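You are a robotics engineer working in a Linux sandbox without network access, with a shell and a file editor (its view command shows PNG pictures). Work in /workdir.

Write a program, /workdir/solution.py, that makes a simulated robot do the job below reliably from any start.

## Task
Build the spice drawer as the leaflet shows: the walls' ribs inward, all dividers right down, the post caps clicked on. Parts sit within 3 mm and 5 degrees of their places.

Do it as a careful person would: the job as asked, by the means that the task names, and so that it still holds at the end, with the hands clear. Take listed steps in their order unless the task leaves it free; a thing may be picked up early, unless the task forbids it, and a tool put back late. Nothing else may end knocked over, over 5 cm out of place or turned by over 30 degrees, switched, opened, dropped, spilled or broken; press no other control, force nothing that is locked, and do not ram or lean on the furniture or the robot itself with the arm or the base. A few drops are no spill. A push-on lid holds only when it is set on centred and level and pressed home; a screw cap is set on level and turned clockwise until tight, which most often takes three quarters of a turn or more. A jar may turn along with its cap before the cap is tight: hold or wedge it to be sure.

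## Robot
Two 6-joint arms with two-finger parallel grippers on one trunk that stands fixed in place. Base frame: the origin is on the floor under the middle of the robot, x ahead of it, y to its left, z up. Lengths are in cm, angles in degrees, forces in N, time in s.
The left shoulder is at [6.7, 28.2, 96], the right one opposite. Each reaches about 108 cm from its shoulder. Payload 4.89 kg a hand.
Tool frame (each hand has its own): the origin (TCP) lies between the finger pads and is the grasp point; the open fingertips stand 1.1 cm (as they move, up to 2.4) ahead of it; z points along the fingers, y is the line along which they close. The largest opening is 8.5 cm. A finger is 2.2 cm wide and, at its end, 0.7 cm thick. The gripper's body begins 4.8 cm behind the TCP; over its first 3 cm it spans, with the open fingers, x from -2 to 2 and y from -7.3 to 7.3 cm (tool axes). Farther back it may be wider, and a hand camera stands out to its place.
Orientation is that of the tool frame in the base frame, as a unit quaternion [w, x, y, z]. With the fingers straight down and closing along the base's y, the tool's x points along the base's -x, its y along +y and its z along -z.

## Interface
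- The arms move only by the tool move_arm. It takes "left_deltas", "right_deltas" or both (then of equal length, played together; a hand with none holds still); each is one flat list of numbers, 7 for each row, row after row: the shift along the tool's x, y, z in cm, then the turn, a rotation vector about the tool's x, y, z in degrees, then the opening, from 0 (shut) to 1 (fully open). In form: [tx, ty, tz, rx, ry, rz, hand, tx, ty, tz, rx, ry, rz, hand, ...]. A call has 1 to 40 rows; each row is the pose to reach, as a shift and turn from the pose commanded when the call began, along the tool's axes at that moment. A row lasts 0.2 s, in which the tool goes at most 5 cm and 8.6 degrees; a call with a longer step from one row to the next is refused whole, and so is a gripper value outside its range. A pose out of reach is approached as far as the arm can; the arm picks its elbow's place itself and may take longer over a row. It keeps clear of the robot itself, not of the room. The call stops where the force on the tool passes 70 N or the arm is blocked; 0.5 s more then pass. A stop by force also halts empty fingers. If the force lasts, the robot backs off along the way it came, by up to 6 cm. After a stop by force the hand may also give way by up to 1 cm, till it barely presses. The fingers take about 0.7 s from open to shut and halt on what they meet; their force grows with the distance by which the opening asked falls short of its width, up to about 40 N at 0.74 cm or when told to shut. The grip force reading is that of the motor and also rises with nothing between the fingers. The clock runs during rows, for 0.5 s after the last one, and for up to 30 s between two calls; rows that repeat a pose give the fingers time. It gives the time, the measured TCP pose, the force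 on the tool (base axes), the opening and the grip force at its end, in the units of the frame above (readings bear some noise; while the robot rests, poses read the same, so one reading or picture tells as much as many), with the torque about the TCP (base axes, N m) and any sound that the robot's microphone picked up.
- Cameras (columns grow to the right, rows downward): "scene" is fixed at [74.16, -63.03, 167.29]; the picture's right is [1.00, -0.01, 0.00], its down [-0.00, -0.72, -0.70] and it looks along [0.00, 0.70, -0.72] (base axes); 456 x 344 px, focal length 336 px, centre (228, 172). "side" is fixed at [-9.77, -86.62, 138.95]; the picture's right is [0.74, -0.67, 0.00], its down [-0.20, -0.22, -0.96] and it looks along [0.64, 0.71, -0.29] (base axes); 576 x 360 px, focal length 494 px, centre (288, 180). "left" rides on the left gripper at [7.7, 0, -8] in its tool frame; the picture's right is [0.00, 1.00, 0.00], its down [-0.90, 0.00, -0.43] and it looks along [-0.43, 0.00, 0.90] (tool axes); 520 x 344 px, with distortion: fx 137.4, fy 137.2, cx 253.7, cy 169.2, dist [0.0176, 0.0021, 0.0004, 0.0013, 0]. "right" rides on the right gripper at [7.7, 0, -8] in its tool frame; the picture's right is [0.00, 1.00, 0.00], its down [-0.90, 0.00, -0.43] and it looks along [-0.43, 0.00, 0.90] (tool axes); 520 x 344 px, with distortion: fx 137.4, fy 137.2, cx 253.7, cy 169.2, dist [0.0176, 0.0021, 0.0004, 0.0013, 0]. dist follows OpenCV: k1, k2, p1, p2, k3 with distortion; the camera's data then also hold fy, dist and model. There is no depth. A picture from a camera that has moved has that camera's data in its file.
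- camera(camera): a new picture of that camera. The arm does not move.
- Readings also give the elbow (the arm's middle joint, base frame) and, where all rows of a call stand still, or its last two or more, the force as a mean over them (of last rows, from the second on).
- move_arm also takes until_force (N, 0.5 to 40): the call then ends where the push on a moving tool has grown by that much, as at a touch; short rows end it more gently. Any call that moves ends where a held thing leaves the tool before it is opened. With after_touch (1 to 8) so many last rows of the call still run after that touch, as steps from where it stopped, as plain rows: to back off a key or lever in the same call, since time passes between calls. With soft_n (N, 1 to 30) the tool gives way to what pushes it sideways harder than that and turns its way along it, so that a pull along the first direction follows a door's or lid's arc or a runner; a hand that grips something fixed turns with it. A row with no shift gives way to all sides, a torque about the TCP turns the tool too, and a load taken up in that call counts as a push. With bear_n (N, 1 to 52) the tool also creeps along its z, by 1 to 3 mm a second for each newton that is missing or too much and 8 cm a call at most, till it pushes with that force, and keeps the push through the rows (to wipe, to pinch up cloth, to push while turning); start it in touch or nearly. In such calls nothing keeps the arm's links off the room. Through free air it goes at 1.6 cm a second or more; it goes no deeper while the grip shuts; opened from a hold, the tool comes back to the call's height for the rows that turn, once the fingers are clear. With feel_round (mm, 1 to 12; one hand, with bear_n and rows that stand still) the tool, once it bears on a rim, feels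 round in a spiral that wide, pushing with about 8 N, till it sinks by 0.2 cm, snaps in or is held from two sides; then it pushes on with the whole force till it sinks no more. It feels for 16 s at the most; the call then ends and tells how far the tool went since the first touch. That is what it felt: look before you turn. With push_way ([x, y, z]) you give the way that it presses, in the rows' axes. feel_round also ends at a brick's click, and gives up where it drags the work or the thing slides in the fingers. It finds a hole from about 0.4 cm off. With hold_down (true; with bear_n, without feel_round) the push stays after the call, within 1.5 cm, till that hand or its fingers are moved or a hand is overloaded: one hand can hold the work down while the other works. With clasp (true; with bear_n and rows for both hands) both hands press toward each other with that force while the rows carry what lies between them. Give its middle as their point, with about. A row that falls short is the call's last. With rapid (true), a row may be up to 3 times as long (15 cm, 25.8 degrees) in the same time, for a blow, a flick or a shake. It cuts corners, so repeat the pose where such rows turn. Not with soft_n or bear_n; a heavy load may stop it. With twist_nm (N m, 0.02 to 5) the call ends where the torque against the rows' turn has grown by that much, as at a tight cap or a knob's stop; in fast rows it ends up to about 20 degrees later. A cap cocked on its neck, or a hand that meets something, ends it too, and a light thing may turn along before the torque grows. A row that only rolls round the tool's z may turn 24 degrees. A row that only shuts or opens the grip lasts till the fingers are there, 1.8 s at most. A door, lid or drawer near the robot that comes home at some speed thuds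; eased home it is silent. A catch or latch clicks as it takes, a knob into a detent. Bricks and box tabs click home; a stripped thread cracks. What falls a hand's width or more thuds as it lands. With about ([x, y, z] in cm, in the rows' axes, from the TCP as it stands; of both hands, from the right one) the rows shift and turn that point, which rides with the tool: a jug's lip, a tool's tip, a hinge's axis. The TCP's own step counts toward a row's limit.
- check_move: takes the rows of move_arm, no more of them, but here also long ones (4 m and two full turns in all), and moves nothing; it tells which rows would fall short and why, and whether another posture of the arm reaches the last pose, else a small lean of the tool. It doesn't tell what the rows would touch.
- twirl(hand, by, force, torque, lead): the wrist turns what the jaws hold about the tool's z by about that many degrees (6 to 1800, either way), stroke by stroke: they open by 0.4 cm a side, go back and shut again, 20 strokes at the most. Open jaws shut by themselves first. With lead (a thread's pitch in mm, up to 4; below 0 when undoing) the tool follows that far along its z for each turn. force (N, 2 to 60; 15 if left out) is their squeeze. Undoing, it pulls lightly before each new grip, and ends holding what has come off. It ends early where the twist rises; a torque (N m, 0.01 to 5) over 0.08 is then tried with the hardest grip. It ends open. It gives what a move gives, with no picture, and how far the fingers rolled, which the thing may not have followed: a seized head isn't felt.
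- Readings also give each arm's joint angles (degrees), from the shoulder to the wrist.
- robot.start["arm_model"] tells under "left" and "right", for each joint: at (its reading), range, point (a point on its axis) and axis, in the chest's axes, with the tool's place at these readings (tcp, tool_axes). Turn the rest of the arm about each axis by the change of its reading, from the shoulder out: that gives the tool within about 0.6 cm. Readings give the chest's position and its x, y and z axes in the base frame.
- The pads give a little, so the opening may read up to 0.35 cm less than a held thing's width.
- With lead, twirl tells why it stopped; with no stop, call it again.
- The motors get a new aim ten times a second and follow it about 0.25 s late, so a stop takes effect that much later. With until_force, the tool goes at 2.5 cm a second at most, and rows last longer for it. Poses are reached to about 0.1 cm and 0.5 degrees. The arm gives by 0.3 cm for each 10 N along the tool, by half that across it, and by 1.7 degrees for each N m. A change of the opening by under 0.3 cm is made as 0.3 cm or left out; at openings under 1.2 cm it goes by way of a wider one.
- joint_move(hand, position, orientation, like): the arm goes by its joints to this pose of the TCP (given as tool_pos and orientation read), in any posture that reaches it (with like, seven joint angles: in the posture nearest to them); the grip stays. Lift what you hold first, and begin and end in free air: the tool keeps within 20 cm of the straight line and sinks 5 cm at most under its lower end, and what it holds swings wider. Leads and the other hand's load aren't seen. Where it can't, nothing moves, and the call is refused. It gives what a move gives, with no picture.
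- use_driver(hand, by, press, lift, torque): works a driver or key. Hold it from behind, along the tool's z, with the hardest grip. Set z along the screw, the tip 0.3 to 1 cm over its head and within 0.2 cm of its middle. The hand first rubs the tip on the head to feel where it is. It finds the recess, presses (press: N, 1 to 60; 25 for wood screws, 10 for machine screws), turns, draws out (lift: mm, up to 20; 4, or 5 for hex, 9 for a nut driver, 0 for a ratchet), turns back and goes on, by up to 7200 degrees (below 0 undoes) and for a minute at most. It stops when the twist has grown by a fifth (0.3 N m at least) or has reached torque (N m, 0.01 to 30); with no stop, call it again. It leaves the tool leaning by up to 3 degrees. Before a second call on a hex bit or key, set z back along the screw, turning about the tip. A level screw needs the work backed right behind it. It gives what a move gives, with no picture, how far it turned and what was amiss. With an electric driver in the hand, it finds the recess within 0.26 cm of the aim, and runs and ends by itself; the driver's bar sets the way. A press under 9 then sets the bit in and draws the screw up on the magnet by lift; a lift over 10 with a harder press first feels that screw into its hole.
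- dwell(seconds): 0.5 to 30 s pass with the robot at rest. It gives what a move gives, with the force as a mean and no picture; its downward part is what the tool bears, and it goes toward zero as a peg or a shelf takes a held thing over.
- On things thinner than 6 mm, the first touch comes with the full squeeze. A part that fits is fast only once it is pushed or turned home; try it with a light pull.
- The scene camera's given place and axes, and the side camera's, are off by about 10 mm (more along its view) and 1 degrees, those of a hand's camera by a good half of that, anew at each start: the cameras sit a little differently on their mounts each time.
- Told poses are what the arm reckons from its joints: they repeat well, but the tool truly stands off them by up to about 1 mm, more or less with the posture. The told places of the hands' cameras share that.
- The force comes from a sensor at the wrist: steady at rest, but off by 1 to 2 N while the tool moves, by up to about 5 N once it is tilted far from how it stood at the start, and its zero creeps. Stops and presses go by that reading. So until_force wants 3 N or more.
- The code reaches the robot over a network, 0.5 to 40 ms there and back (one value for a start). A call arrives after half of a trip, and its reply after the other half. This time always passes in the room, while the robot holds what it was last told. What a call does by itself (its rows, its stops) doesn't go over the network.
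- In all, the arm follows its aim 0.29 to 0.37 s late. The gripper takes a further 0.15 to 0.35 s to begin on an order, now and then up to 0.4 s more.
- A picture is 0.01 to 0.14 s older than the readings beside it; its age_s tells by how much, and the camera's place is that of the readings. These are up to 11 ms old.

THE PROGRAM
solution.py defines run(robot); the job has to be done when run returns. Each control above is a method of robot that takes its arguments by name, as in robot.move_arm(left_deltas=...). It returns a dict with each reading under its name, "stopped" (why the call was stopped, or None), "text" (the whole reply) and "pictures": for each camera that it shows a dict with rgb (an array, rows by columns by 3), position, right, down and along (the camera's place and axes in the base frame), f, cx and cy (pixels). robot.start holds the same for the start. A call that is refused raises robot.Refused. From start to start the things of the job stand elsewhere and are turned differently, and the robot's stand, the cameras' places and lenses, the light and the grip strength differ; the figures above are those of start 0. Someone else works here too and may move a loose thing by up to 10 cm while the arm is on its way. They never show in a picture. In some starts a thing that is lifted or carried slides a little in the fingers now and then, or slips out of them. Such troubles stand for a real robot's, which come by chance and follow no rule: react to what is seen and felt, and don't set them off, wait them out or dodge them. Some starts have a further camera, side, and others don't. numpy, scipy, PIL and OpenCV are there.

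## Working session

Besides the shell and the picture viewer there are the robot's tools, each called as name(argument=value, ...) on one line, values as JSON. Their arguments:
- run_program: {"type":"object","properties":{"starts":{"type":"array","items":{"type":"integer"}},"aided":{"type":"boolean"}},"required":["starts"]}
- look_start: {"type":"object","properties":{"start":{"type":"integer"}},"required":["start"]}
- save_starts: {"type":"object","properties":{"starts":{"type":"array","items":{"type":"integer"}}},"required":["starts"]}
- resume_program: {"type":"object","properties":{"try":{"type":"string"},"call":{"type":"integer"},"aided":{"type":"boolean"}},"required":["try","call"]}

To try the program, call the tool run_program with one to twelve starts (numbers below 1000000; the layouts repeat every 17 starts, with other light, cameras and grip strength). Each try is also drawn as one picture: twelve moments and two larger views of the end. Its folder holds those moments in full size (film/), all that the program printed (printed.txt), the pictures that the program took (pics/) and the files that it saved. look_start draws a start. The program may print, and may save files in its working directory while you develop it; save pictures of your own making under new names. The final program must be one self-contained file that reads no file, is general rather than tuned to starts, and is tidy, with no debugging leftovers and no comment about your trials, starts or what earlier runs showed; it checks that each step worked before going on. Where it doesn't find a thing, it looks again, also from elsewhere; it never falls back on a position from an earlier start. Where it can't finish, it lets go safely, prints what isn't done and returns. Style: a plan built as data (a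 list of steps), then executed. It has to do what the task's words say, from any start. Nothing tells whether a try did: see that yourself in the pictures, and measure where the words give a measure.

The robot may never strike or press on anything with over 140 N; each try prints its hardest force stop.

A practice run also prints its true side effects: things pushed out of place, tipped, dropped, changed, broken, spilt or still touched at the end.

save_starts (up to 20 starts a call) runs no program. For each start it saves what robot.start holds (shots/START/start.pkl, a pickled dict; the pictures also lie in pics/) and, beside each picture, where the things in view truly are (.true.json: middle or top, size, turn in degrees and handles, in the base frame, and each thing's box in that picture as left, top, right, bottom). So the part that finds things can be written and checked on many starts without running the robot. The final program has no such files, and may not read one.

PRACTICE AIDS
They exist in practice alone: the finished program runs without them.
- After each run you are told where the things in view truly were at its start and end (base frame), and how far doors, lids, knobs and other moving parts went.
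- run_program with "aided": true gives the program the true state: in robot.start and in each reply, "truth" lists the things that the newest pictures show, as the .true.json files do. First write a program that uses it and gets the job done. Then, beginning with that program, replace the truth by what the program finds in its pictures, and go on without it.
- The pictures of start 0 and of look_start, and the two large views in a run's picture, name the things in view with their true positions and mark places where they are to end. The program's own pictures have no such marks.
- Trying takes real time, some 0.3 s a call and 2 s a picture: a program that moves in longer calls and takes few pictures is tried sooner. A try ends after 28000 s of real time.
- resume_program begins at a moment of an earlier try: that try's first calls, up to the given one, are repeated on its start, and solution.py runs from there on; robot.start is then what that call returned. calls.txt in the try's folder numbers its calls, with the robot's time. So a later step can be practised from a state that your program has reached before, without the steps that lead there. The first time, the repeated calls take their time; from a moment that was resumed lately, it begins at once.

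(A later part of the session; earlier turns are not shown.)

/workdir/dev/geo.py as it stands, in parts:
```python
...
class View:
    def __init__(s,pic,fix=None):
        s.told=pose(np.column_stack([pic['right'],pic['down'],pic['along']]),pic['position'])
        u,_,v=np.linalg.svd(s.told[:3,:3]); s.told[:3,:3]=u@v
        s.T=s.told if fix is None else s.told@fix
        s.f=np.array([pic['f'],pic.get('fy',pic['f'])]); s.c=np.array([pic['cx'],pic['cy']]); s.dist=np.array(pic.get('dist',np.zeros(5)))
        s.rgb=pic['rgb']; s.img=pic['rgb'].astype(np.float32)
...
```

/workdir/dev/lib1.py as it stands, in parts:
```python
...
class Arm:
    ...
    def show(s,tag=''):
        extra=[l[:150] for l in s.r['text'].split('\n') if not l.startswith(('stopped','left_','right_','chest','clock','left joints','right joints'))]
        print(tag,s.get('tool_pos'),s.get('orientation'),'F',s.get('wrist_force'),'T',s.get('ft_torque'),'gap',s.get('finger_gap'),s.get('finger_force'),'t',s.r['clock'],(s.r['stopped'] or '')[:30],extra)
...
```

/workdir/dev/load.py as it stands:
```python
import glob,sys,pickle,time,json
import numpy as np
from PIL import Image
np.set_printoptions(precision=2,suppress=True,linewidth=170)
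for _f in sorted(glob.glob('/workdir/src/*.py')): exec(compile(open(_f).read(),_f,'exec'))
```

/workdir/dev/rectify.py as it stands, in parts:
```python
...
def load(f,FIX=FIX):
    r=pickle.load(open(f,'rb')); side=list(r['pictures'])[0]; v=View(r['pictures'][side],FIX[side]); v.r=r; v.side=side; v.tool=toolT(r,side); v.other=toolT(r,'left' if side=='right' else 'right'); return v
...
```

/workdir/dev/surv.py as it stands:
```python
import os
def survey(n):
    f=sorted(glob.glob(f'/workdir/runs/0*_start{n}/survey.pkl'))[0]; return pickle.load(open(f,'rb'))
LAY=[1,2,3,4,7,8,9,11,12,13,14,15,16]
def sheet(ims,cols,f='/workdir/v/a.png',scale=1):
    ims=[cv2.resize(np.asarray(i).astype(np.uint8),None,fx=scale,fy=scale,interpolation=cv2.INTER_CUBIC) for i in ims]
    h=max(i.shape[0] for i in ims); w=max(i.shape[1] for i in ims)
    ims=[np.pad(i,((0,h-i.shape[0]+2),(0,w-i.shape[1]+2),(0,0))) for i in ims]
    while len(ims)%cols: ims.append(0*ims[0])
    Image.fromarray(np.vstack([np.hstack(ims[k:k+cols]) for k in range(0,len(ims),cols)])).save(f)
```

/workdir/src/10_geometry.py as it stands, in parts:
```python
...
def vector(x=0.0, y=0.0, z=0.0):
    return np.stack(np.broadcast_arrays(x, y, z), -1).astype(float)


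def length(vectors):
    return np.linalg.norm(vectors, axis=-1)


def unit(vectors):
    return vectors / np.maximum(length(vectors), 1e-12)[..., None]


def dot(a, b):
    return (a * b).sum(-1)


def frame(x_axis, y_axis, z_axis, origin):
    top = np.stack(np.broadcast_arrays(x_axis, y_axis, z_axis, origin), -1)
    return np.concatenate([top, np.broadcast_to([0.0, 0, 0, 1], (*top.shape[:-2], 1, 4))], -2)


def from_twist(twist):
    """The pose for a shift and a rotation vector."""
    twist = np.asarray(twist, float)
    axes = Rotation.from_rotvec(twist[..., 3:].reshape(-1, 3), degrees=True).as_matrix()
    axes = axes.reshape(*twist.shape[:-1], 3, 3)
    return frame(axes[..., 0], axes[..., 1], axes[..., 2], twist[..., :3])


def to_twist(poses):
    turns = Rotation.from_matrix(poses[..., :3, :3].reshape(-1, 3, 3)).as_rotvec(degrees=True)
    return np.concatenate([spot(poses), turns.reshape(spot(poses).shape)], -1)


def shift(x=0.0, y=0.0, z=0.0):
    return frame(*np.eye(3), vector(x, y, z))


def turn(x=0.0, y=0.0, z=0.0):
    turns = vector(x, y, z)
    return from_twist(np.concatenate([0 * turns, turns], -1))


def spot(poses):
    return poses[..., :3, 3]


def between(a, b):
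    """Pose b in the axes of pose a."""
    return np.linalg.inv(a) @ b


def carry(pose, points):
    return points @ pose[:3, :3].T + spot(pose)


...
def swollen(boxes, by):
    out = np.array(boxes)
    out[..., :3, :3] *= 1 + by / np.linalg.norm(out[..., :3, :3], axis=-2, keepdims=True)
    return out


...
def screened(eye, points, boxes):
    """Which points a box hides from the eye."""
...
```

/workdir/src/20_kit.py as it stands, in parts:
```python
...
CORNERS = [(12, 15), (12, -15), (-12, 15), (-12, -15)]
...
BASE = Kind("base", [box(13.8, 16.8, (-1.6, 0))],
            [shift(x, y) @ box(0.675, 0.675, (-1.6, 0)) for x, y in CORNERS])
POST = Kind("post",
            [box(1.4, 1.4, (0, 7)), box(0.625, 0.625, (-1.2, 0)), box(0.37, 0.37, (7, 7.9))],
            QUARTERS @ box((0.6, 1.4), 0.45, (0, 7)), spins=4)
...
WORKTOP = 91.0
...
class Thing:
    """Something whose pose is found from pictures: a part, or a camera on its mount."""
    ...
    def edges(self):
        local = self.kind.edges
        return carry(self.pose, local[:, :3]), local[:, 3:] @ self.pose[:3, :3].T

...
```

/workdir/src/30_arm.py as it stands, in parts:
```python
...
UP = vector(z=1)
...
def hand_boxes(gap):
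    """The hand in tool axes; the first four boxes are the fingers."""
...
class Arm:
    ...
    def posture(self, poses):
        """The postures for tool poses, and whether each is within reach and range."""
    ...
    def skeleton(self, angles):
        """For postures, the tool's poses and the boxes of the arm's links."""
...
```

View /workdir/v/a.png

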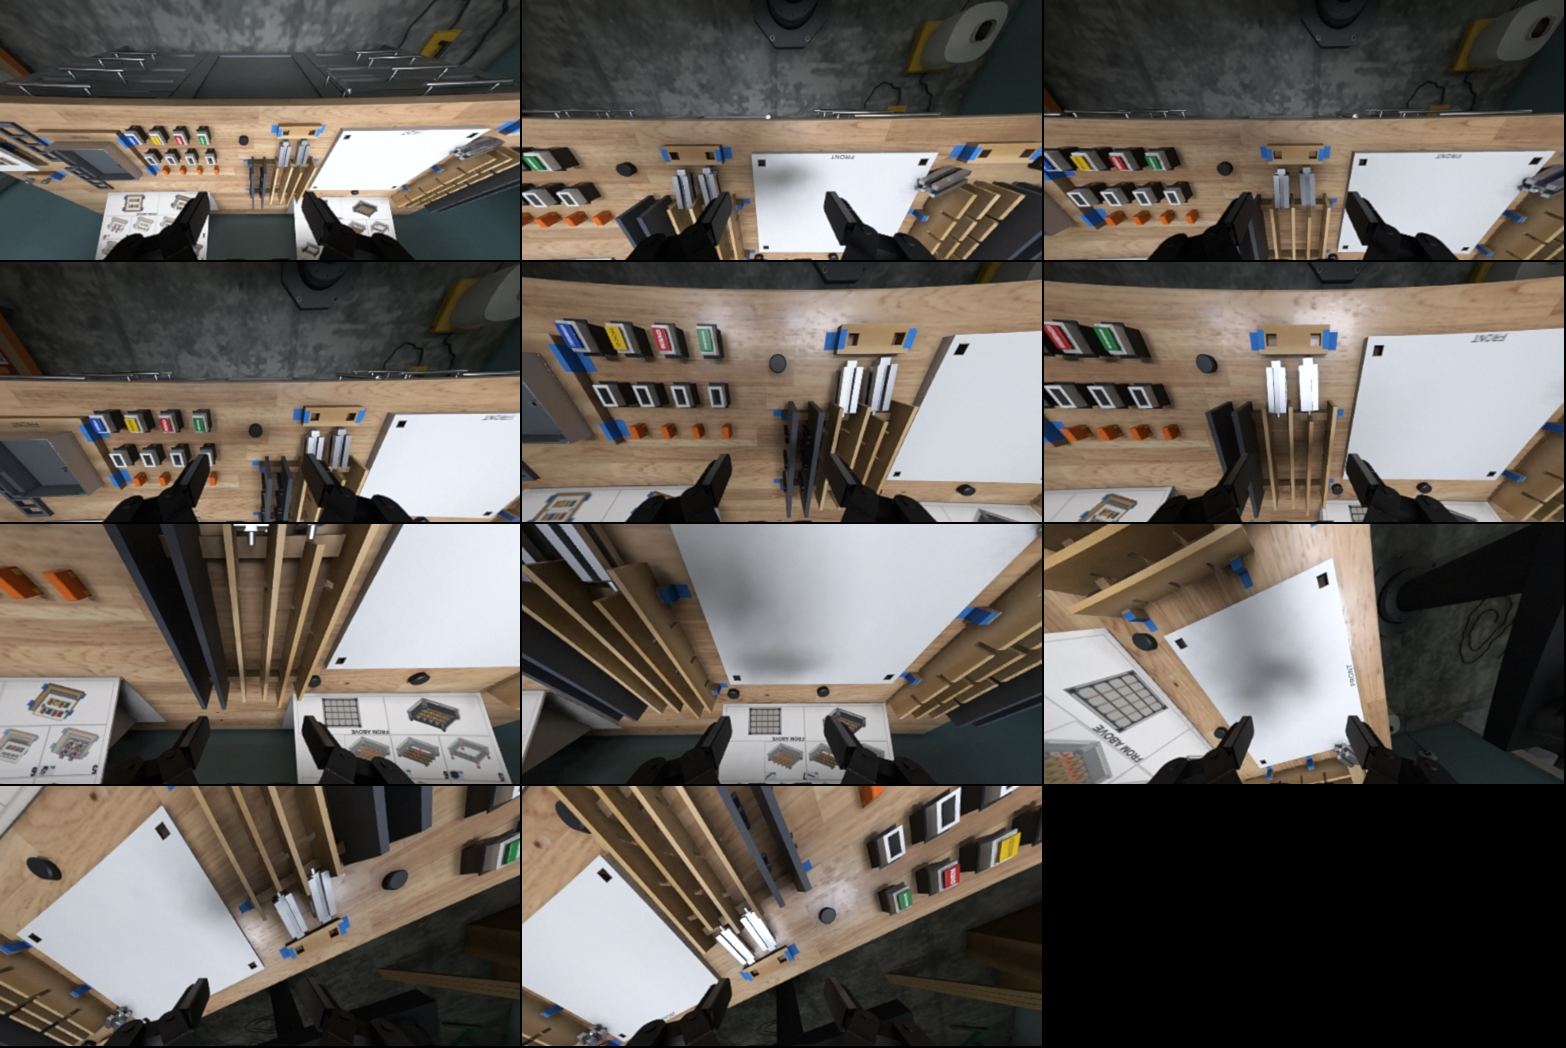

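```bash
cd /workdir
cat > src/40_vision.py <<'E'
# ------------------------------------------------------------------------------------ vision

def squares(v):
    """The six distinct products of a vector's components."""
    return v[..., [0, 1, 2, 0, 0, 1]] * v[..., [0, 1, 2, 1, 2, 2]]


class View:
    """An undistorted picture of a hand camera, with the arms that stood in it."""

    def __init__(self, picture, mount, arms):
        u, _, v = np.linalg.svd(np.array([picture[k] for k in ("right", "down", "along")]))
        self.told = frame(*(u @ v), np.array(picture["position"], float))
        self.mount, self.arms = mount, arms
        self.lens = np.array([[picture["f"], 0, picture["cx"]],
                              [0, picture["fy"], picture["cy"]], [0, 0, 1]])
        rgb = np.asarray(picture["rgb"], np.float32)
        maps = cv2.initUndistortRectifyMap(self.lens, np.array(picture["dist"], float), None,
                                           self.lens, rgb.shape[1::-1], cv2.CV_32FC1)
        self.image = cv2.remap(np.sqrt(rgb + 30) * 22, *maps, cv2.INTER_CUBIC,
                               borderMode=cv2.BORDER_REPLICATE)
        self.filled = cv2.erode(cv2.remap(np.ones_like(maps[0]), *maps, cv2.INTER_NEAREST),
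                                np.ones((7, 7)), borderValue=0)
        steps = length(self.image[2:] - self.image[:-2]) / 2
        self.faint = 1.5 + 1.5 * np.percentile(steps, 30)

    @property
    def pose(self):
        return self.told @ self.mount.pose

    def project(self, points):
        scaled = carry(np.linalg.inv(self.pose), points) @ self.lens.T
        return np.where(scaled[..., 2:] > 1, scaled[..., :2] / np.maximum(scaled[..., 2:], 1), -9)

    @staticmethod
    def sample(image, pixels, how=cv2.INTER_LINEAR):
        return cv2.remap(image, pixels.astype(np.float32), None, how)

    def visible(self, points, solids):
        return ((self.sample(self.filled, self.project(points)[None])[0] > 0.5)
                & ~screened(spot(self.pose), points, np.concatenate([self.arms, solids])))

    def match(self, points, directions, reach):
        """Seeks the picture's edge beside each model edge. Gives the offset in pixels, how
        sure the match is, and the pixels by which the model edge moves for each cm."""
        pixels = self.project(points)
        rates = (self.project(points[:, None] + 0.01 * np.eye(3)) - pixels[:, None]) / 0.01
        along = unit((directions[:, :, None] * rates).sum(1))
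        across = along[:, ::-1] * (-1, 1)
        steps = np.arange(-reach - 1, reach + 1.1, 0.5)
        line = pixels[:, None] + steps[:, None] * across[:, None]
        strips = [self.sample(self.image, line + k * along[:, None], cv2.INTER_CUBIC)
                  for k in (-1, 0, 1)]
        profile = sum(strips) / 3
        slope = length(profile[:, 2:] - profile[:, :-2])
        skew = length(strips[2] - strips[0])[:, 2:-2] / 2
        left, middle, right = slope[:, :-2], slope[:, 1:-1], slope[:, 2:]
        sure = np.maximum(middle - 2 * skew - self.faint / 2, 0)
        sure = sure / (sure + self.faint) * (middle >= left) * (middle > right)
        best = np.arange(len(points)), (sure * np.exp(-(steps[2:-2] / reach) ** 2)).argmax(1)
        bulge = np.minimum(left - 2 * middle + right, -1e-6)[best]
        offset = steps[2:-2][best[1]] + np.clip((left - right)[best] / bulge, -1, 1) / 4
        return offset, sure[best], dot(rates, across[:, None])

    def edge_tensors(self, blur):
        """For each pixel, a quadratic form that tells how well a direction in space runs along
        the picture's edge there."""
        smooth = cv2.GaussianBlur(self.image, (0, 0), 0.7)
        dy, dx = np.gradient(smooth, axis=(0, 1))
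        slope = np.sqrt(dot(dx, dx) + dot(dy, dy))
        angle = np.arctan2(2 * dot(dx, dy), dot(dx, dx) - dot(dy, dy)) / 2
        pixels = np.dstack(np.indices(slope.shape)[::-1])
        across = np.dstack([np.cos(angle), np.sin(angle)])
        crest = ((slope >= self.sample(slope, pixels + across))
                 & (slope >= self.sample(slope, pixels - across))
                 & (slope > self.faint) & (self.filled > 0))
        to_room = self.pose[:3, :3] @ np.linalg.inv(self.lens)
        rays = unit(vector(*pixels[crest].T, 1) @ to_room.T)
        normals = unit(np.cross(rays, vector(-across[crest, 1], across[crest, 0]) @ to_room.T))
        weight = (1 - self.faint / slope[crest]) * ~screened(
            spot(self.pose), spot(self.pose) + 22 * rays, swollen(self.arms, 0.3))
        tensors = np.zeros((*slope.shape, 6), np.float32)
        tensors[crest] = weight[:, None] * (squares(np.cross(normals, rays)) - squares(normals))
        return cv2.GaussianBlur(tensors, (0, 0), blur) * 2.5 * blur


def leverage(pose, points, rates):
    """The pixels by which edges move for each cm and degree of a twist of the pose."""
    rates = rates @ pose[:3, :3]
    return np.hstack([rates, np.radians(np.cross(carry(np.linalg.inv(pose), points), rates))])


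def sightings(part, view, solids, reach):
    points, directions = part.edges
    seen = view.visible(points, solids)
    seen &= abs(dot(unit(points - spot(view.pose)), directions)) < 0.96
    if not seen.any():
        return points[seen], np.zeros(0), np.zeros(0), points[seen]
    return points[seen], *view.match(points[seen], directions[seen], reach)


def refine(doubts, views, others, reaches=(3, 2, 1.5)):
    """Fits the poses of parts and camera mounts to the pictures' edges. Doubts gives, for each
    of them, how far it may be off along and about its own axes. Others may hide them."""
    things = list(doubts)
    parts = [thing for thing in things if thing.kind]
    first = np.array([thing.pose for thing in things])
    stiffness = np.concatenate([doubts[thing] for thing in things]) ** -2.0
    for reach in reaches:
        solids = np.concatenate([others, *(part.boxes for part in parts)])
        found = []
        for view in views:
            for part in parts:
                points, offset, sure, rates = sightings(part, view, solids, reach)
                levers = np.zeros((len(points), len(things), 6))
                levers[:, things.index(part)] = leverage(part.pose, points, rates)
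                if view.mount in doubts:
                    levers[:, things.index(view.mount)] = -leverage(view.pose, points, rates)
                found.append((levers.reshape(-1, 6 * len(things)), offset, sure))
        levers, offset, sure = (np.concatenate(column) for column in zip(*found))
        moved = to_twist(between(first, np.array([thing.pose for thing in things]))).ravel()
        step = np.zeros(len(moved))
        for softness in (0.6, 0.4, 0.3, 0.25, 0.2):
            weight = 2 * sure / (1 + ((offset - levers @ step) / (softness * reach)) ** 2)
            step = np.linalg.solve(levers.T * weight @ levers + np.diag(stiffness),
                                   levers.T * weight @ offset - stiffness * moved)
        for thing, twist in zip(things, step.reshape(-1, 6)):
            thing.pose = thing.pose @ from_twist(twist)


def evidence(part, views, others):
    """How many of the part's edge points the pictures confirm, and how many they show."""
    solids = np.concatenate([others, part.boxes])
    found = [sightings(part, view, solids, 1.5) for view in views]
    return (sum(sure @ np.exp(-(offset / 0.9) ** 2) for _, offset, sure, _ in found),
            sum(len(points) for points, *_ in found))


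class EdgeField:
    """The edges of several pictures, cast back into the space over a patch of the worktop."""

    def __init__(self, views, low, high, pitch=0.25, blur=1.0):
        self.views, self.pitch = views, pitch
        self.tensors = [view.edge_tensors(blur) for view in views]
        self.xs, self.ys = (np.arange(a, b, pitch) for a, b in zip(low, high))
        self.layers = {}

    def layer(self, level):
        if level not in self.layers:
            grid = vector(self.xs[:, None], self.ys, WORKTOP + level * self.pitch)
            self.layers[level] = sum(view.sample(tensors, view.project(grid))
                                     for view, tensors in zip(self.views, self.tensors))
        return self.layers[level]

    def response(self, kind, attitude):
        """How well the pictures bear out a part in this attitude at each spot of the patch."""
        part = Thing(kind, attitude)
        points, directions = part.edges
        eyes = part.middle + spot(turn(z=np.arange(6) * 60) @ shift(14, 0, 22))
        shown = np.mean([~screened(eye, points, part.boxes) for eye in eyes], 0)
        cells = np.round((points - WORKTOP * UP) / self.pitch).astype(int)
        forms = (squares(directions) * (1, 1, 1, 2, 2, 2)).astype(np.float32)
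        margin, size = abs(cells[:, :2]).max(), (len(self.xs), len(self.ys))
        total, fields = np.zeros(np.add(size, 2 * margin), np.float32), {}
        for (i, j, level), form, share in zip(cells, forms, shown):
            if share > 0.3:
                key = (level, *form.round(2))
                if key not in fields:
                    fields[key] = self.layer(level) @ form
                total[margin - i:margin - i + size[0], margin - j:margin - j + size[1]] += (
                    np.float32(share) * fields[key])
        return total[margin:-margin, margin:-margin] / shown[shown > 0.3].sum()

    def candidates(self, kind, attitudes, count, spacing=1.0):
        """The likeliest poses of a part, best first."""
        best = np.full((len(self.xs), len(self.ys)), -9, np.float32)
        choice = np.zeros(best.shape, int)
        for k, attitude in enumerate(attitudes):
            response = self.response(kind, attitude)
            choice[response > best] = k
            best = np.maximum(best, response)
        window = np.ones((2 * round(spacing / self.pitch) + 1,) * 2)
        i, j = np.nonzero(best >= cv2.dilate(best, window))
        order = np.argsort(-best[i, j])[:count]
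        i, j = i[order], j[order]
        self.scores = best[i, j]
        return shift(self.xs[i], self.ys[j]) @ attitudes[choice[i, j]]
E
cat >> dev/surv.py <<'E'
class Dummy:
    start=pickle.load(open('/workdir/shots/0/start.pkl','rb'))
def views_of(d):
    arms=[Arm(Dummy,'left'),Arm(Dummy,'right')]; V=[]
    for s in d['shots']:
        bx=np.concatenate([np.concatenate([a.skeleton(a.posture(T)[0])[1],T@hand_boxes(g)]) for a,T,g in zip(arms,s['poses'],s['gaps'])])
        v=View(s['pic'],arms[s['arm']=='right'].mount,bx); v.tag=s['tag']; v.arm=s['arm']; V.append(v)
    return arms,V
NONE=np.zeros((0,4,4))
def overlay(v,parts,others=NONE,s=2,around=None,r=60):
    im=np.clip((v.image/22)**2-30,0,255).astype(np.uint8); o=np.zeros(2)
    if around is not None:
        c=v.project(np.array([around]))[0]; o=np.round(c-r); im=cv2.warpAffine(im,np.float32([[1,0,-o[0]],[0,1,-o[1]]]),(2*r,2*r))
    im=cv2.resize(im,None,fx=s,fy=s,interpolation=cv2.INTER_CUBIC)
    solids=np.concatenate([others,*(p.boxes for p in parts)])
    for p in parts:
        P,off,sure,_=sightings(p,v,solids,1.5)
        if len(P):
          for u,g in zip(v.project(P),sure*np.exp(-(off/.9)**2)):
            cv2.circle(im,tuple(int(round(a)) for a in (u-o+.5)*s-.5),1 if s>2 else 0,(0,255,0) if g>.25 else (255,0,0),-1)
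    return im
E
cat > dev/t_base.py <<'E'
exec(open('/workdir/dev/load.py').read()); exec(open('/workdir/dev/surv.py').read())
cal={}
for n in LAY:
    d=survey(n); arms,V=views_of(d); t=time.time()
    park=[v for v in V if v.tag=='park']
    F=EdgeField(park,(40,-60),(120,60),.5,2.5)
    C=F.candidates(BASE,shift(z=92.6)@turn(z=np.arange(-30,31,5)),3,3)
    base=Thing(BASE,C[0]); out=f'{n} {spot(C[0])-spot(d["B"])} {F.scores} '
    for a in arms:
        b=Thing(BASE,C[0]); vs=[v for v in V if v.mount is a.mount]
        refine({b:(2,2,.3,.01,.01,3),a.mount:(.7,)*6},vs,NONE,(12,8,6,4))
        refine({b:(2,2,.3,.01,.01,3),a.mount:(.7,)*6},vs,NONE,(4,3,2,1.5,1.5))
        e=evidence(b,vs,NONE)
        out+=f'| {to_twist(between(d["B"],b.pose))[[0,1,2,5]]} {to_twist(a.mount.pose)} {e[0]/e[1]:.2f}'
    cal[n]=([a.mount.pose for a in arms],b.pose)
    print(out,round(time.time()-t,1),round(V[3].faint,1))
pickle.dump(cal,open('/workdir/v/cal.pkl','wb'))
sheet([overlay(v,[b],s=1)[:260] for v in vs],3)
E
python dev/t_base.py
```

```text
1 [-1.65  1.1   0.  ] [0.7  0.53 0.49] | [ 0.14  0.08 -0.06 -0.05] [-0.49  0.26 -0.7  -0.75  0.83  0.01] 0.70| [ 0.17  0.03 -0.03 -0.02] [-0.03 -0.27 -0.37 -0.31 -0.3  -0.18] 0.77 0.7 4.4
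2 [-0.15  1.1   0.  ] [0.68 0.44 0.43] | [ 0.17  0.02 -0.03 -0.  ] [-0.12  0.99  0.3  -0.33 -0.64  0.14] 0.77| [ 0.12  0.01 -0.05  0.02] [ 0.04 -0.03  1.18  0.59  0.45 -0.02] 0.72 0.5 4.4
3 [-0.15 -0.9   0.  ] [0.83 0.63 0.58] | [ 0.21 -0.04  0.04 -0.05] [ 0.36  0.37  0.48  0.23 -0.11 -0.46] 0.72| [ 0.12  0.09 -0.05  0.07] [-0.12  0.41 -1.11  0.34  0.05  0.28] 0.80 0.5 4.5
4 [-0.15 -0.4   0.  ] [0.91 0.64 0.6 ] | [ 0.09 -0.01 -0.16 -0.06] [ 0.25  0.25  0.17  0.15  0.09 -0.38] 0.74| [ 0.17 -0.06 -0.13 -0.04] [ 0.41  0.58  0.14  0.44 -0.23  0.3 ] 0.79 0.5 2.8
7 [ 0.35 -0.4   0.  ] [0.76 0.6  0.55] | [ 0.11  0.04  0.02 -0.13] [ 0.15 -0.01 -0.75  0.19  0.12  0.27] 0.73| [ 0.12  0.05 -0.07  0.03] [-0.12  0.51 -0.55  0.21  0.07 -0.19] 0.74 0.6 3.8
8 [0.85 0.6  0.  ] [0.8  0.58 0.55] | [ 0.16  0.19 -0.05 -0.03] [-0.23 -0.34 -0.54  0.   -0.03 -0.27] 0.80| [ 0.21 -0.06  0.01 -0.16] [-0.14 -0.4   0.47  0.13  0.15  0.06] 0.76 0.5 3.6
9 [ 0.35 -0.4   0.  ] [0.91 0.63 0.56] | [ 0.24  0.02 -0.07  0.02] [ 0.02 -0.45  0.86 -0.26 -0.62 -0.  ] 0.82| [ 0.21 -0.01 -0.02 -0.05] [ 0.48 -0.15 -0.57 -0.17  0.02  0.35] 0.82 0.6 3.5
11 [-0.15  1.1   0.  ] [0.62 0.5  0.5 ] | [ 0.08  0.3  -0.11  0.12] [ 0.33 -0.04 -0.83  0.06  0.42 -0.36] 0.79| [0.11 0.14 0.08 0.01] [-0.21  0.1   1.17  0.16 -0.08 -0.05] 0.76 0.5 4.3
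12 [ 0.85 -0.4   0.  ] [0.76 0.64 0.55] | [ 0.24  0.12 -0.1  -0.  ] [ 0.28  0.08 -0.09  0.79  0.14 -0.35] 0.80| [0.62 0.19 0.22 0.17] [ 0.53  0.32 -0.39 -0.05 -0.03 -0.61] 0.66 0.7 2.8
13 [ 21.85 -47.4    0.  ] [0.7  0.66 0.57] | [ 22.2  -47.26   0.25  20.17] [ 0.58  0.09 -0.62  0.64  0.17 -0.63] 0.26| [ 21.   -46.32  -0.2   19.04] [ 0.25 -1.13  0.49 -0.56 -0.68 -0.27] 0.09 0.5 2.8
14 [-0.65 -1.9   0.  ] [0.79 0.65 0.56] | [-0.12 -0.    0.07  0.03] [ 0.1  -0.31 -0.81 -1.02 -0.24 -0.14] 0.62| [ 0.08 -0.57 -0.15 -0.02] [-0.3  -0.   -0.9  -0.36  0.54  1.06] 0.65 0.6 2.8
15 [0.85 0.1  0.  ] [0.76 0.6  0.59] | [ 0.08  0.11 -0.02 -0.07] [-0.04 -0.11 -0.75  0.45 -0.17  0.2 ] 0.75| [ 0.14  0.08 -0.03 -0.06] [ 0.14  0.02 -0.2   0.73  0.07  0.22] 0.75 0.5 3.8
16 [0.35 0.1  0.  ] [0.7  0.55 0.54] | [ 0.1   0.06  0.04 -0.05] [0.26 0.4  0.11 0.14 0.49 0.05] 0.76| [ 0.16 -0.01 -0.09 -0.06] [-0.21  0.01 -0.52  0.17 -0.03 -0.59] 0.80 0.7 3.0
```

```bash
cd /workdir; sed -i 's/np.sqrt(rgb + 30) \* 22, \*maps/rgb, *maps/' src/40_vision.py; sed -i 's|im=np.clip((v.image/22)\*\*2-30,0,255)|im=np.clip(v.image,0,255)|' dev/surv.py; sed -i 's/overlay(v,\[b\],s=1)\[:260\] for v in vs\],3)/overlay(v,[b],s=2)[:480,200:840] for v in vs[1:]],3,scale=.8)/' dev/t_base.py; python dev/t_base.py
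```

```text
1 [-1.65  1.1   0.  ] [0.73 0.55 0.52] | [ 0.13  0.07 -0.01 -0.04] [-0.5   0.29 -0.74 -0.77  0.84  0.02] 0.71| [ 0.17  0.04 -0.03 -0.02] [-0.03 -0.27 -0.37 -0.33 -0.3  -0.18] 0.80 0.5 4.1
2 [-0.15  0.6   0.  ] [0.71 0.46 0.46] | [ 0.17  0.01 -0.05  0.01] [-0.12  0.98  0.3  -0.35 -0.63  0.14] 0.81| [ 0.12  0.02 -0.05  0.  ] [ 0.05 -0.04  1.17  0.55  0.44 -0.03] 0.76 0.5 4.1
3 [-0.15 -0.9   0.  ] [0.86 0.66 0.54] | [ 0.21 -0.05  0.04 -0.05] [ 0.36  0.36  0.47  0.21 -0.12 -0.46] 0.76| [ 0.12  0.09 -0.06  0.08] [-0.12  0.4  -1.1   0.32  0.05  0.28] 0.83 0.5 4.0
4 [-0.15 -0.4   0.  ] [0.94 0.66 0.61] | [ 0.09 -0.01 -0.16 -0.06] [ 0.24  0.24  0.16  0.11  0.1  -0.38] 0.78| [ 0.17 -0.06 -0.13 -0.04] [ 0.41  0.57  0.13  0.41 -0.24  0.3 ] 0.82 0.5 2.6
7 [ 0.35 -0.4   0.  ] [0.8  0.65 0.58] | [ 0.11  0.03  0.02 -0.13] [ 0.15 -0.02 -0.75  0.17  0.12  0.26] 0.78| [ 0.12  0.05 -0.08  0.02] [-0.12  0.49 -0.54  0.18  0.06 -0.19] 0.77 0.5 3.5
8 [0.85 0.6  0.  ] [0.82 0.61 0.57] | [ 0.17  0.19 -0.04 -0.02] [-0.23 -0.34 -0.55 -0.02 -0.03 -0.28] 0.83| [ 0.21 -0.06  0.   -0.16] [-0.14 -0.4   0.47  0.11  0.15  0.05] 0.79 0.5 3.3
9 [ 0.35 -0.4   0.  ] [0.92 0.64 0.58] | [ 0.24  0.02 -0.06  0.01] [ 0.02 -0.45  0.85 -0.28 -0.61 -0.  ] 0.85| [ 0.21 -0.01 -0.04 -0.04] [ 0.48 -0.16 -0.56 -0.18  0.01  0.34] 0.83 0.5 3.3
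11 [-0.15  1.1   0.  ] [0.67 0.54 0.53] | [ 0.1   0.29 -0.09  0.08] [ 0.33  0.   -0.84  0.05  0.4  -0.33] 0.79| [0.11 0.14 0.07 0.01] [-0.21  0.1   1.17  0.14 -0.09 -0.04] 0.78 0.5 3.9
12 [ 0.85 -0.4   0.  ] [0.81 0.68 0.57] | [ 0.24  0.12 -0.11 -0.  ] [ 0.28  0.07 -0.08  0.78  0.13 -0.35] 0.81| [0.63 0.2  0.21 0.18] [ 0.54  0.31 -0.39 -0.06 -0.04 -0.62] 0.69 0.5 2.6
13 [ 21.85 -47.4    0.  ] [0.72 0.69 0.59] | [ 22.55 -47.16   0.13  20.84] [ 0.93  0.36 -0.21  0.22 -0.09 -0.12] 0.26| [ 20.58 -46.64  -0.56  18.03] [ 0.27 -1.19  0.84 -0.69 -0.78  0.24] 0.11 0.4 2.6
14 [-0.65 -1.9   0.  ] [0.8  0.65 0.58] | [-0.27 -0.15  0.09  0.04] [-0.16 -0.42 -0.66 -1.15  0.03  0.14] 0.49| [ 0.08 -0.57 -0.16 -0.04] [-0.29 -0.01 -0.9  -0.37  0.53  1.06] 0.67 0.4 2.6
15 [0.85 0.1  0.  ] [0.79 0.61 0.59] | [ 0.08  0.11 -0.02 -0.07] [-0.04 -0.12 -0.75  0.43 -0.17  0.2 ] 0.79| [ 0.14  0.09 -0.04 -0.07] [ 0.14  0.02 -0.2   0.71  0.07  0.22] 0.76 0.5 3.8
16 [0.35 0.1  0.  ] [0.74 0.57 0.55] | [ 0.1   0.05  0.03 -0.06] [0.26 0.4  0.11 0.12 0.49 0.05] 0.80| [ 0.16 -0.01 -0.09 -0.06] [-0.21  0.   -0.52  0.16 -0.04 -0.59] 0.81 0.3 2.8
```

View /workdir/v/a.png

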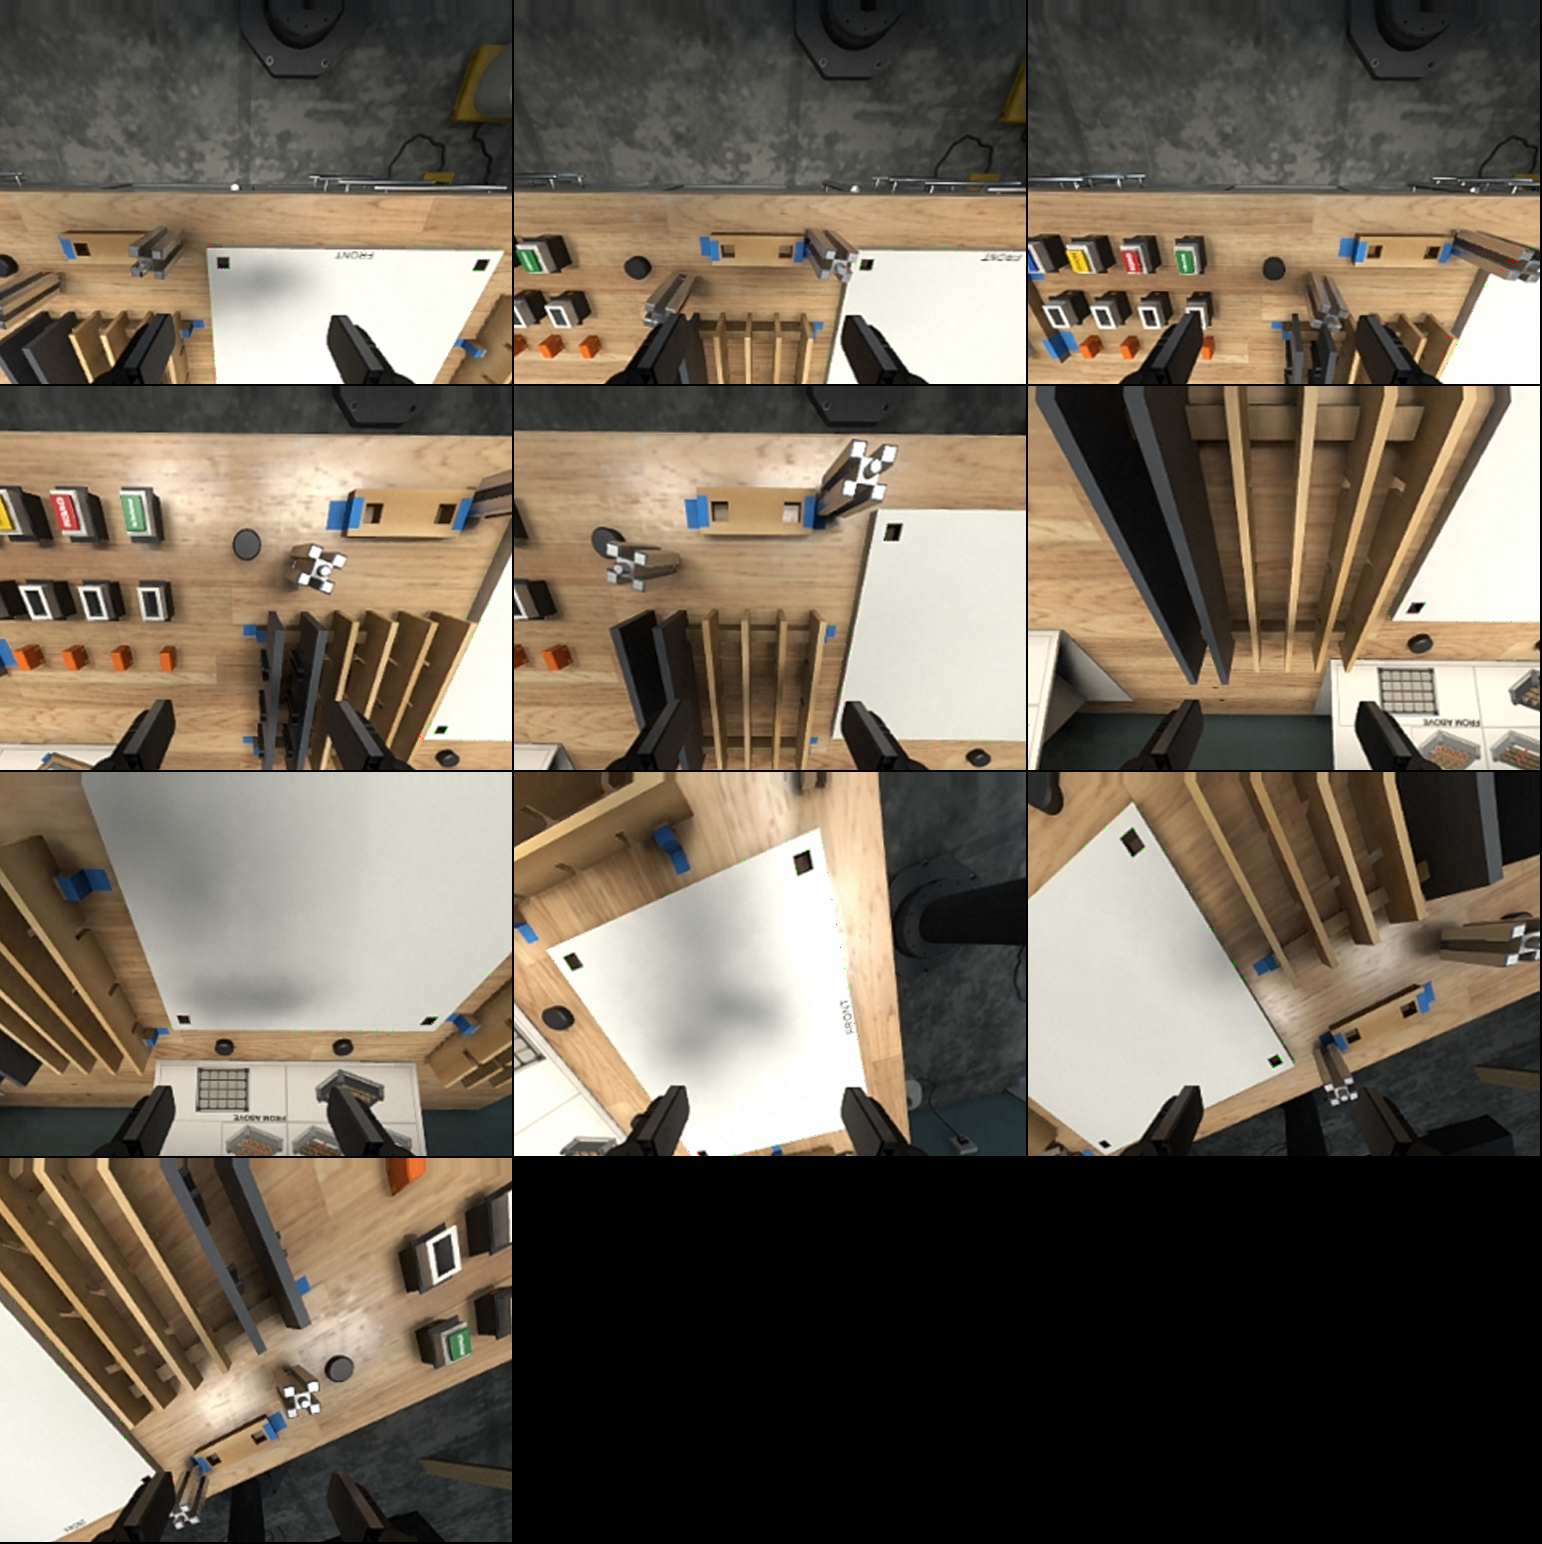

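```bash
cd /workdir; cat > dev/t_base2.py <<'E'
exec(open('/workdir/dev/load.py').read()); exec(open('/workdir/dev/surv.py').read())
for n in (12,14,9,8):
    d=survey(n); arms,V=views_of(d)
    for a in arms:
        b=Thing(BASE,d['B']); vs=[v for v in V if v.mount is a.mount]
        for R in ((8,6,4),(4,3,3),(3,3,2),(2,1.5,1.5),(1.5,)*6):
            refine({b:(2,2,.3,.01,.01,3),a.mount:(.7,)*6},vs,NONE,R)
            e=evidence(b,vs,NONE)
        print(n,f'{to_twist(between(d["B"],b.pose))[[0,1,2,5]]} {to_twist(a.mount.pose)} {e[0]/e[1]:.2f}')
        for v in vs:
            P,off,sure,rates=sightings(b,v,b.boxes,1.5); L=carry(np.linalg.inv(b.pose),P); top=abs(L[:,2])<.01; ok=sure>.3
            o=off/np.maximum(length(rates),1e-6)
            def m(k,ax): 
                k=k&ok; return f'{np.median((off[k]/rates[k,ax])):5.2f}' if k.sum()>2 else '     '
            if n==9: print('   ',str(v.tag).ljust(18),m(top&(L[:,0]<-13.79),0),m(top&(L[:,0]>13.79),0),m(top&(L[:,1]<-16.79),1),m(top&(L[:,1]>16.79),1),'bot',m(~top&(L[:,0]<-13.79)&(L[:,2]<-1.59),0),m((abs(L[:,1])>16.79)&(L[:,2]<-1.59),1),'holes',[m(top&(abs(L[:,0]-x)<.01)&(abs(L[:,1])<16),0) for x in (-12.675,-11.325,11.325,12.675)])
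E
python dev/t_base2.py
```

```text
12 [ 0.24  0.12 -0.11 -0.  ] [ 0.28  0.06 -0.08  0.78  0.13 -0.35] 0.81
12 [ 0.14  0.06 -0.15  0.02] [ 0.42 -0.28 -0.35  0.01 -0.09 -0.53] 0.78
14 [ 0.06  0.01 -0.04 -0.01] [-0.03  0.07 -0.92 -0.39 -0.15 -0.27] 0.84
14 [ 0.2  -0.03 -1.01 -0.22] [ 0.69 -0.22  0.09  0.32 -0.53  0.71] 0.44
9 [ 0.24  0.02 -0.06  0.01] [ 0.02 -0.46  0.85 -0.28 -0.62 -0.  ] 0.85
    park               -0.02 -0.08 -0.05  0.03 bot -0.02 -0.05 holes [' 0.02', ' 0.01', '-0.10', '-0.04']
    (-14, 12, 0, 0)    -0.00  0.01 -0.03  0.03 bot  0.00       holes ['-0.04', '-0.01', ' 0.10', '-0.12']
    (-14, 27, 0, 0)    -0.02 -0.00 -0.02  0.02 bot -0.02 -0.03 holes ['-0.03', '-0.02', ' 0.06', '-0.12']
    (-14, 42, 0, 0)    -0.00 -0.08        0.07 bot -0.02  0.03 holes ['-0.04', ' 0.05', '-0.10', '-0.11']
    (-2, 42, 0, 0)      0.02  0.07       -0.02 bot       -0.00 holes [' 0.01', ' 0.06', ' 0.06', ' 0.00']
    (-2, 27, 0, 0)      0.02  0.00 -0.03 -0.00 bot       -0.06 holes ['-0.03', ' 0.04', '-0.02', '-0.04']
    (8, 30, 0, 25)            0.07        0.06 bot        0.01 holes ['     ', '     ', '-0.05', ' 0.03']
    (4, 7, 0, 25)            -0.03 -0.03  0.01 bot             holes ['     ', '     ', ' 0.01', '-0.01']
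    (-4, 3, 70, 0)     -0.01  0.04 -0.04  0.01 bot             holes ['-0.00', ' 0.05', '-0.01', ' 0.01']
    (-7, 18, 150, 0)   -0.01  0.01 -0.00  0.00 bot       -0.01 holes [' 0.04', ' 0.04', '-0.03', ' 0.03']
    (-9, 32, 150, 0)   -0.04 -0.01  0.01  0.05 bot       -0.03 holes ['     ', '-0.00', '-0.05', ' 0.00']
9 [ 0.21 -0.01 -0.04 -0.04] [ 0.48 -0.16 -0.56 -0.19  0.01  0.35] 0.83
    park               -0.04  0.05 -0.14 -0.16 bot  0.05 -0.09 holes ['-0.07', '-0.00', '-0.17', '-0.17']
    (-14, 12, 0, 0)    -0.02 -0.02  0.00  0.11 bot  0.01       holes ['-0.02', ' 0.03', ' 0.04', '-0.02']
    (-14, 27, 0, 0)    -0.03  0.03 -0.03  0.01 bot -0.02  0.03 holes ['-0.02', ' 0.01', '-0.03', '-0.09']
    (-14, 42, 0, 0)    -0.03  0.06 -0.02  0.08 bot  0.02 -0.01 holes ['-0.04', ' 0.00', '-0.01', '     ']
    (-2, 42, 0, 0)      0.05  0.09 -0.00       bot        0.15 holes [' 0.01', ' 0.08', ' 0.06', ' 0.10']
    (-2, 27, 0, 0)     -0.02  0.01  0.00  0.17 bot        0.03 holes ['-0.05', ' 0.04', '-0.06', '     ']
    (8, 30, 0, 25)            0.04  0.00       bot        0.02 holes ['     ', '     ', ' 0.01', ' 0.07']
    (4, 7, 0, 25)            -0.01 -0.01  0.03 bot             holes ['     ', '     ', '-0.02', '-0.04']
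    (-4, 3, 70, 0)      0.02  0.02 -0.00 -0.03 bot             holes ['-0.00', ' 0.06', '-0.02', ' 0.00']
    (-7, 18, 150, 0)    0.03 -0.01 -0.02 -0.00 bot       -0.01 holes [' 0.05', ' 0.06', '-0.06', ' 0.02']
    (-9, 32, 150, 0)         -0.01 -0.00  0.05 bot        0.03 holes ['     ', ' 0.04', '-0.05', ' 0.01']
8 [ 0.17  0.19 -0.04 -0.02] [-0.23 -0.34 -0.55 -0.02 -0.03 -0.28] 0.83
8 [ 0.21 -0.06  0.   -0.16] [-0.14 -0.41  0.47  0.11  0.15  0.05] 0.79
```

```bash
cd /workdir; python - <<'E'
s=open('src/20_kit.py').read()
s=s.replace('''for x, y in CORNERS])
POST''','''for x, y in CORNERS])
BASE.edges = BASE.edges[BASE.edges[:, 2] > -0.01]
POST''')
open('src/20_kit.py','w').write(s)
s=open('src/40_vision.py').read()
s=s.replace("sure = sure / (sure + self.faint) *","sure = sure / (sure + self.faint * reach ** 2 / 2.25) *")
open('src/40_vision.py','w').write(s)
E
cat > dev/t_base.py <<'E'
exec(open('/workdir/dev/load.py').read()); exec(open('/workdir/dev/surv.py').read())
cal={}
for n in LAY:
    d=survey(n); arms,V=views_of(d); t=time.time()
    park=[v for v in V if v.tag=='park']
    F=EdgeField(park,(40,-60),(120,60),.5,2.5)
    C=F.candidates(BASE,shift(z=92.6)@turn(z=np.arange(-30,31,5)),4,3); E=[]
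    for c in C:
        b=Thing(BASE,c)
        refine({b:(2,2,.01,.01,.01,3),**{a.mount:(.7,)*6 for a in arms}},park,NONE,(6,4,3,2,1.5)); e=evidence(b,park,NONE); E.append(e[0]/e[1])
        for a in arms: a.mount.pose=np.eye(4)
    c=C[np.argmax(E)]
    out=f'{n} {(spot(c)-spot(d["B"]))[:2]} {np.array(E)} '
    B=[]
    for a in arms:
        b=Thing(BASE,c); vs=[v for v in V if v.mount is a.mount]
        refine({b:(2,2,.04,.01,.01,3),a.mount:(.7,)*6},vs,NONE,(16,12,10,8,6,4,3,2,1.5,1.5))
        e=evidence(b,vs,NONE); B.append(b.pose)
        out+=f'| {to_twist(between(d["B"],b.pose))[[0,1,2,5]]} {to_twist(a.mount.pose)} {e[0]/e[1]:.2f}'
    cal[n]=([a.mount.pose for a in arms],B[0]@from_twist(to_twist(between(*B))/2))
    print(out)
pickle.dump(cal,open('/workdir/v/cal.pkl','wb'))
E
python dev/t_base.py
```

```text
1 [-1.65  1.1 ] [0.72 0.26 0.22 0.24] | [ 0.14  0.08 -0.02 -0.06] [-0.49  0.29 -0.74 -0.75  0.83  0.01] 0.81| [ 0.17  0.04 -0.01 -0.02] [-0.02 -0.25 -0.39 -0.32 -0.3  -0.18] 0.87
2 [-0.15  1.1 ] [0.8  0.14 0.24 0.2 ] | [ 0.17  0.01 -0.01  0.01] [-0.13  1.    0.27 -0.36 -0.63  0.14] 0.88| [ 0.12  0.02 -0.   -0.01] [ 0.05 -0.01  1.13  0.56  0.44 -0.02] 0.84
3 [-0.15 -0.9 ] [0.77 0.34 0.25 0.32] | [ 0.2  -0.05  0.01 -0.06] [ 0.35  0.35  0.5   0.21 -0.12 -0.45] 0.83| [ 0.12  0.09 -0.01  0.07] [-0.12  0.43 -1.15  0.33  0.04  0.28] 0.89
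4 [-0.15 -0.4 ] [0.81 0.3  0.33 0.27] | [ 0.08 -0.02 -0.04 -0.07] [ 0.22  0.3   0.05  0.11  0.11 -0.37] 0.85| [ 0.17 -0.06 -0.03 -0.04] [ 0.41  0.62  0.04  0.4  -0.24  0.31] 0.89
7 [ 0.35 -0.4 ] [0.75 0.34 0.27 0.22] | [ 0.11  0.03  0.01 -0.13] [ 0.14 -0.02 -0.74  0.18  0.13  0.27] 0.84| [ 0.12  0.06 -0.02  0.02] [-0.11  0.53 -0.6   0.19  0.06 -0.19] 0.86
8 [0.85 0.6 ] [0.81 0.29 0.3  0.4 ] | [ 0.16  0.19 -0.01 -0.02] [-0.24 -0.33 -0.58 -0.02 -0.02 -0.27] 0.88| [ 0.21 -0.06  0.   -0.17] [-0.13 -0.4   0.47  0.12  0.14  0.06] 0.86
9 [ 0.35 -0.4 ] [0.86 0.37 0.36 0.26] | [ 0.24  0.02 -0.01  0.01] [ 0.02 -0.43  0.81 -0.27 -0.62 -0.  ] 0.89| [ 0.21 -0.01 -0.01 -0.06] [ 0.48 -0.14 -0.58 -0.17  0.01  0.35] 0.88
11 [-0.15  1.1 ] [0.64 0.22 0.34 0.36] | [ 0.08  0.3  -0.03  0.12] [ 0.32  0.01 -0.91  0.07  0.42 -0.35] 0.85| [0.11 0.14 0.02 0.01] [-0.21  0.08  1.21  0.15 -0.09 -0.05] 0.84
12 [ 0.85 -0.4 ] [0.79 0.35 0.23 0.3 ] | [ 0.23  0.12 -0.01  0.  ] [ 0.27  0.12 -0.16  0.78  0.14 -0.34] 0.88| [ 0.14  0.06 -0.03  0.02] [ 0.42 -0.2  -0.45  0.03 -0.1  -0.52] 0.86
13 [-0.15  0.1 ] [0.3  0.7  0.22 0.2 ] | [ 0.21  0.07 -0.01 -0.01] [-0.17  0.45  0.5  -0.13 -0.45  0.62] 0.90| [ 0.22 -0.05  0.02  0.07] [0.51 0.8  0.49 0.15 0.3  0.15] 0.58
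14 [-0.65 -1.9 ] [0.58 0.35 0.21 0.3 ] | [ 0.06  0.02 -0.01 -0.01] [-0.04  0.09 -0.94 -0.38 -0.15 -0.26] 0.90| [ 0.06 -0.04 -0.04 -0.1 ] [ 0.34 -0.01 -1.16 -0.49  0.3   1.05] 0.88
15 [0.85 0.1 ] [0.74 0.35 0.32 0.29] | [ 0.08  0.11 -0.01 -0.05] [-0.04 -0.12 -0.76  0.43 -0.16  0.2 ] 0.84| [ 0.14  0.09 -0.01 -0.08] [ 0.14  0.03 -0.23  0.71  0.07  0.22] 0.82
16 [0.35 0.1 ] [0.77 0.29 0.25 0.27] | [ 0.1   0.05  0.01 -0.06] [0.24 0.39 0.13 0.13 0.5  0.06] 0.85| [ 0.15 -0.   -0.02 -0.06] [-0.21  0.04 -0.58  0.16 -0.03 -0.6 ] 0.88
```

```bash
cd /workdir; cat > dev/t_base2.py <<'E'
exec(open('/workdir/dev/load.py').read()); exec(open('/workdir/dev/surv.py').read())
rng=np.random.default_rng(0)
for name,sched in (('a',[(16,12,10,8,6,4,3,2,1.5,1.5)]),('b',[(12,8,6,6,5,5,4,4,3,3,2,1.5,1.5)]),('c',[(12,10,8,8,6,6,6,6,4,4,4,3,2,1.5)])):
  bad=[]
  for n in LAY:
    d=survey(n); arms,V=views_of(d)
    for a in arms:
      for k in range(3):
        a.mount.pose=np.eye(4); b=Thing(BASE,d['B']@from_twist(rng.normal(size=6)*[.8,.8,0,0,0,1.5])); vs=[v for v in V if v.mount is a.mount]
        for R in sched: refine({b:(2,2,.04,.01,.01,3),a.mount:(.7,)*6},vs,NONE,R)
        e=evidence(b,vs,NONE)
        if e[0]/e[1]<.78: bad.append((n,a.name,round(float(e[0]/e[1]),2)))
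  print(name,bad)
E
python dev/t_base2.py
```

```text
a [(13, 'right', 0.58), (13, 'right', 0.58), (13, 'right', 0.58)]
b [(7, 'right', 0.71), (13, 'right', 0.58), (13, 'right', 0.58), (13, 'right', 0.53)]
c [(1, 'left', 0.7), (13, 'right', 0.53), (13, 'right', 0.58), (13, 'right', 0.58)]
```

```bash
cd /workdir; sed -i 's/1 if s>2 else 0/1/' dev/surv.py; python - <<'E'
exec(open('/workdir/dev/load.py').read()); exec(open('/workdir/dev/surv.py').read())
d=survey(13); arms,V=views_of(d); a=arms[1]; b=Thing(BASE,d['B']); vs=[v for v in V if v.mount is a.mount]
refine({b:(2,2,.04,.01,.01,3),a.mount:(.7,)*6},vs,NONE,(16,12,10,8,6,4,3,2,1.5,1.5))
print(to_twist(a.mount.pose),[ (np.round(evidence(b,[v],NONE))) for v in vs])
sheet([overlay(vs[k],[b],s=1.5)[:360] for k in (1,2,4,5,7,8)],2)
E
```

```text
[0.51 0.8  0.49 0.16 0.3  0.15] [array([32., 93.]), array([50., 87.]), array([58., 82.]), array([19., 49.]), array([31., 55.]), array([46., 65.]), array([21., 35.]), array([32., 60.]), array([64., 82.]), array([22., 38.])]
```

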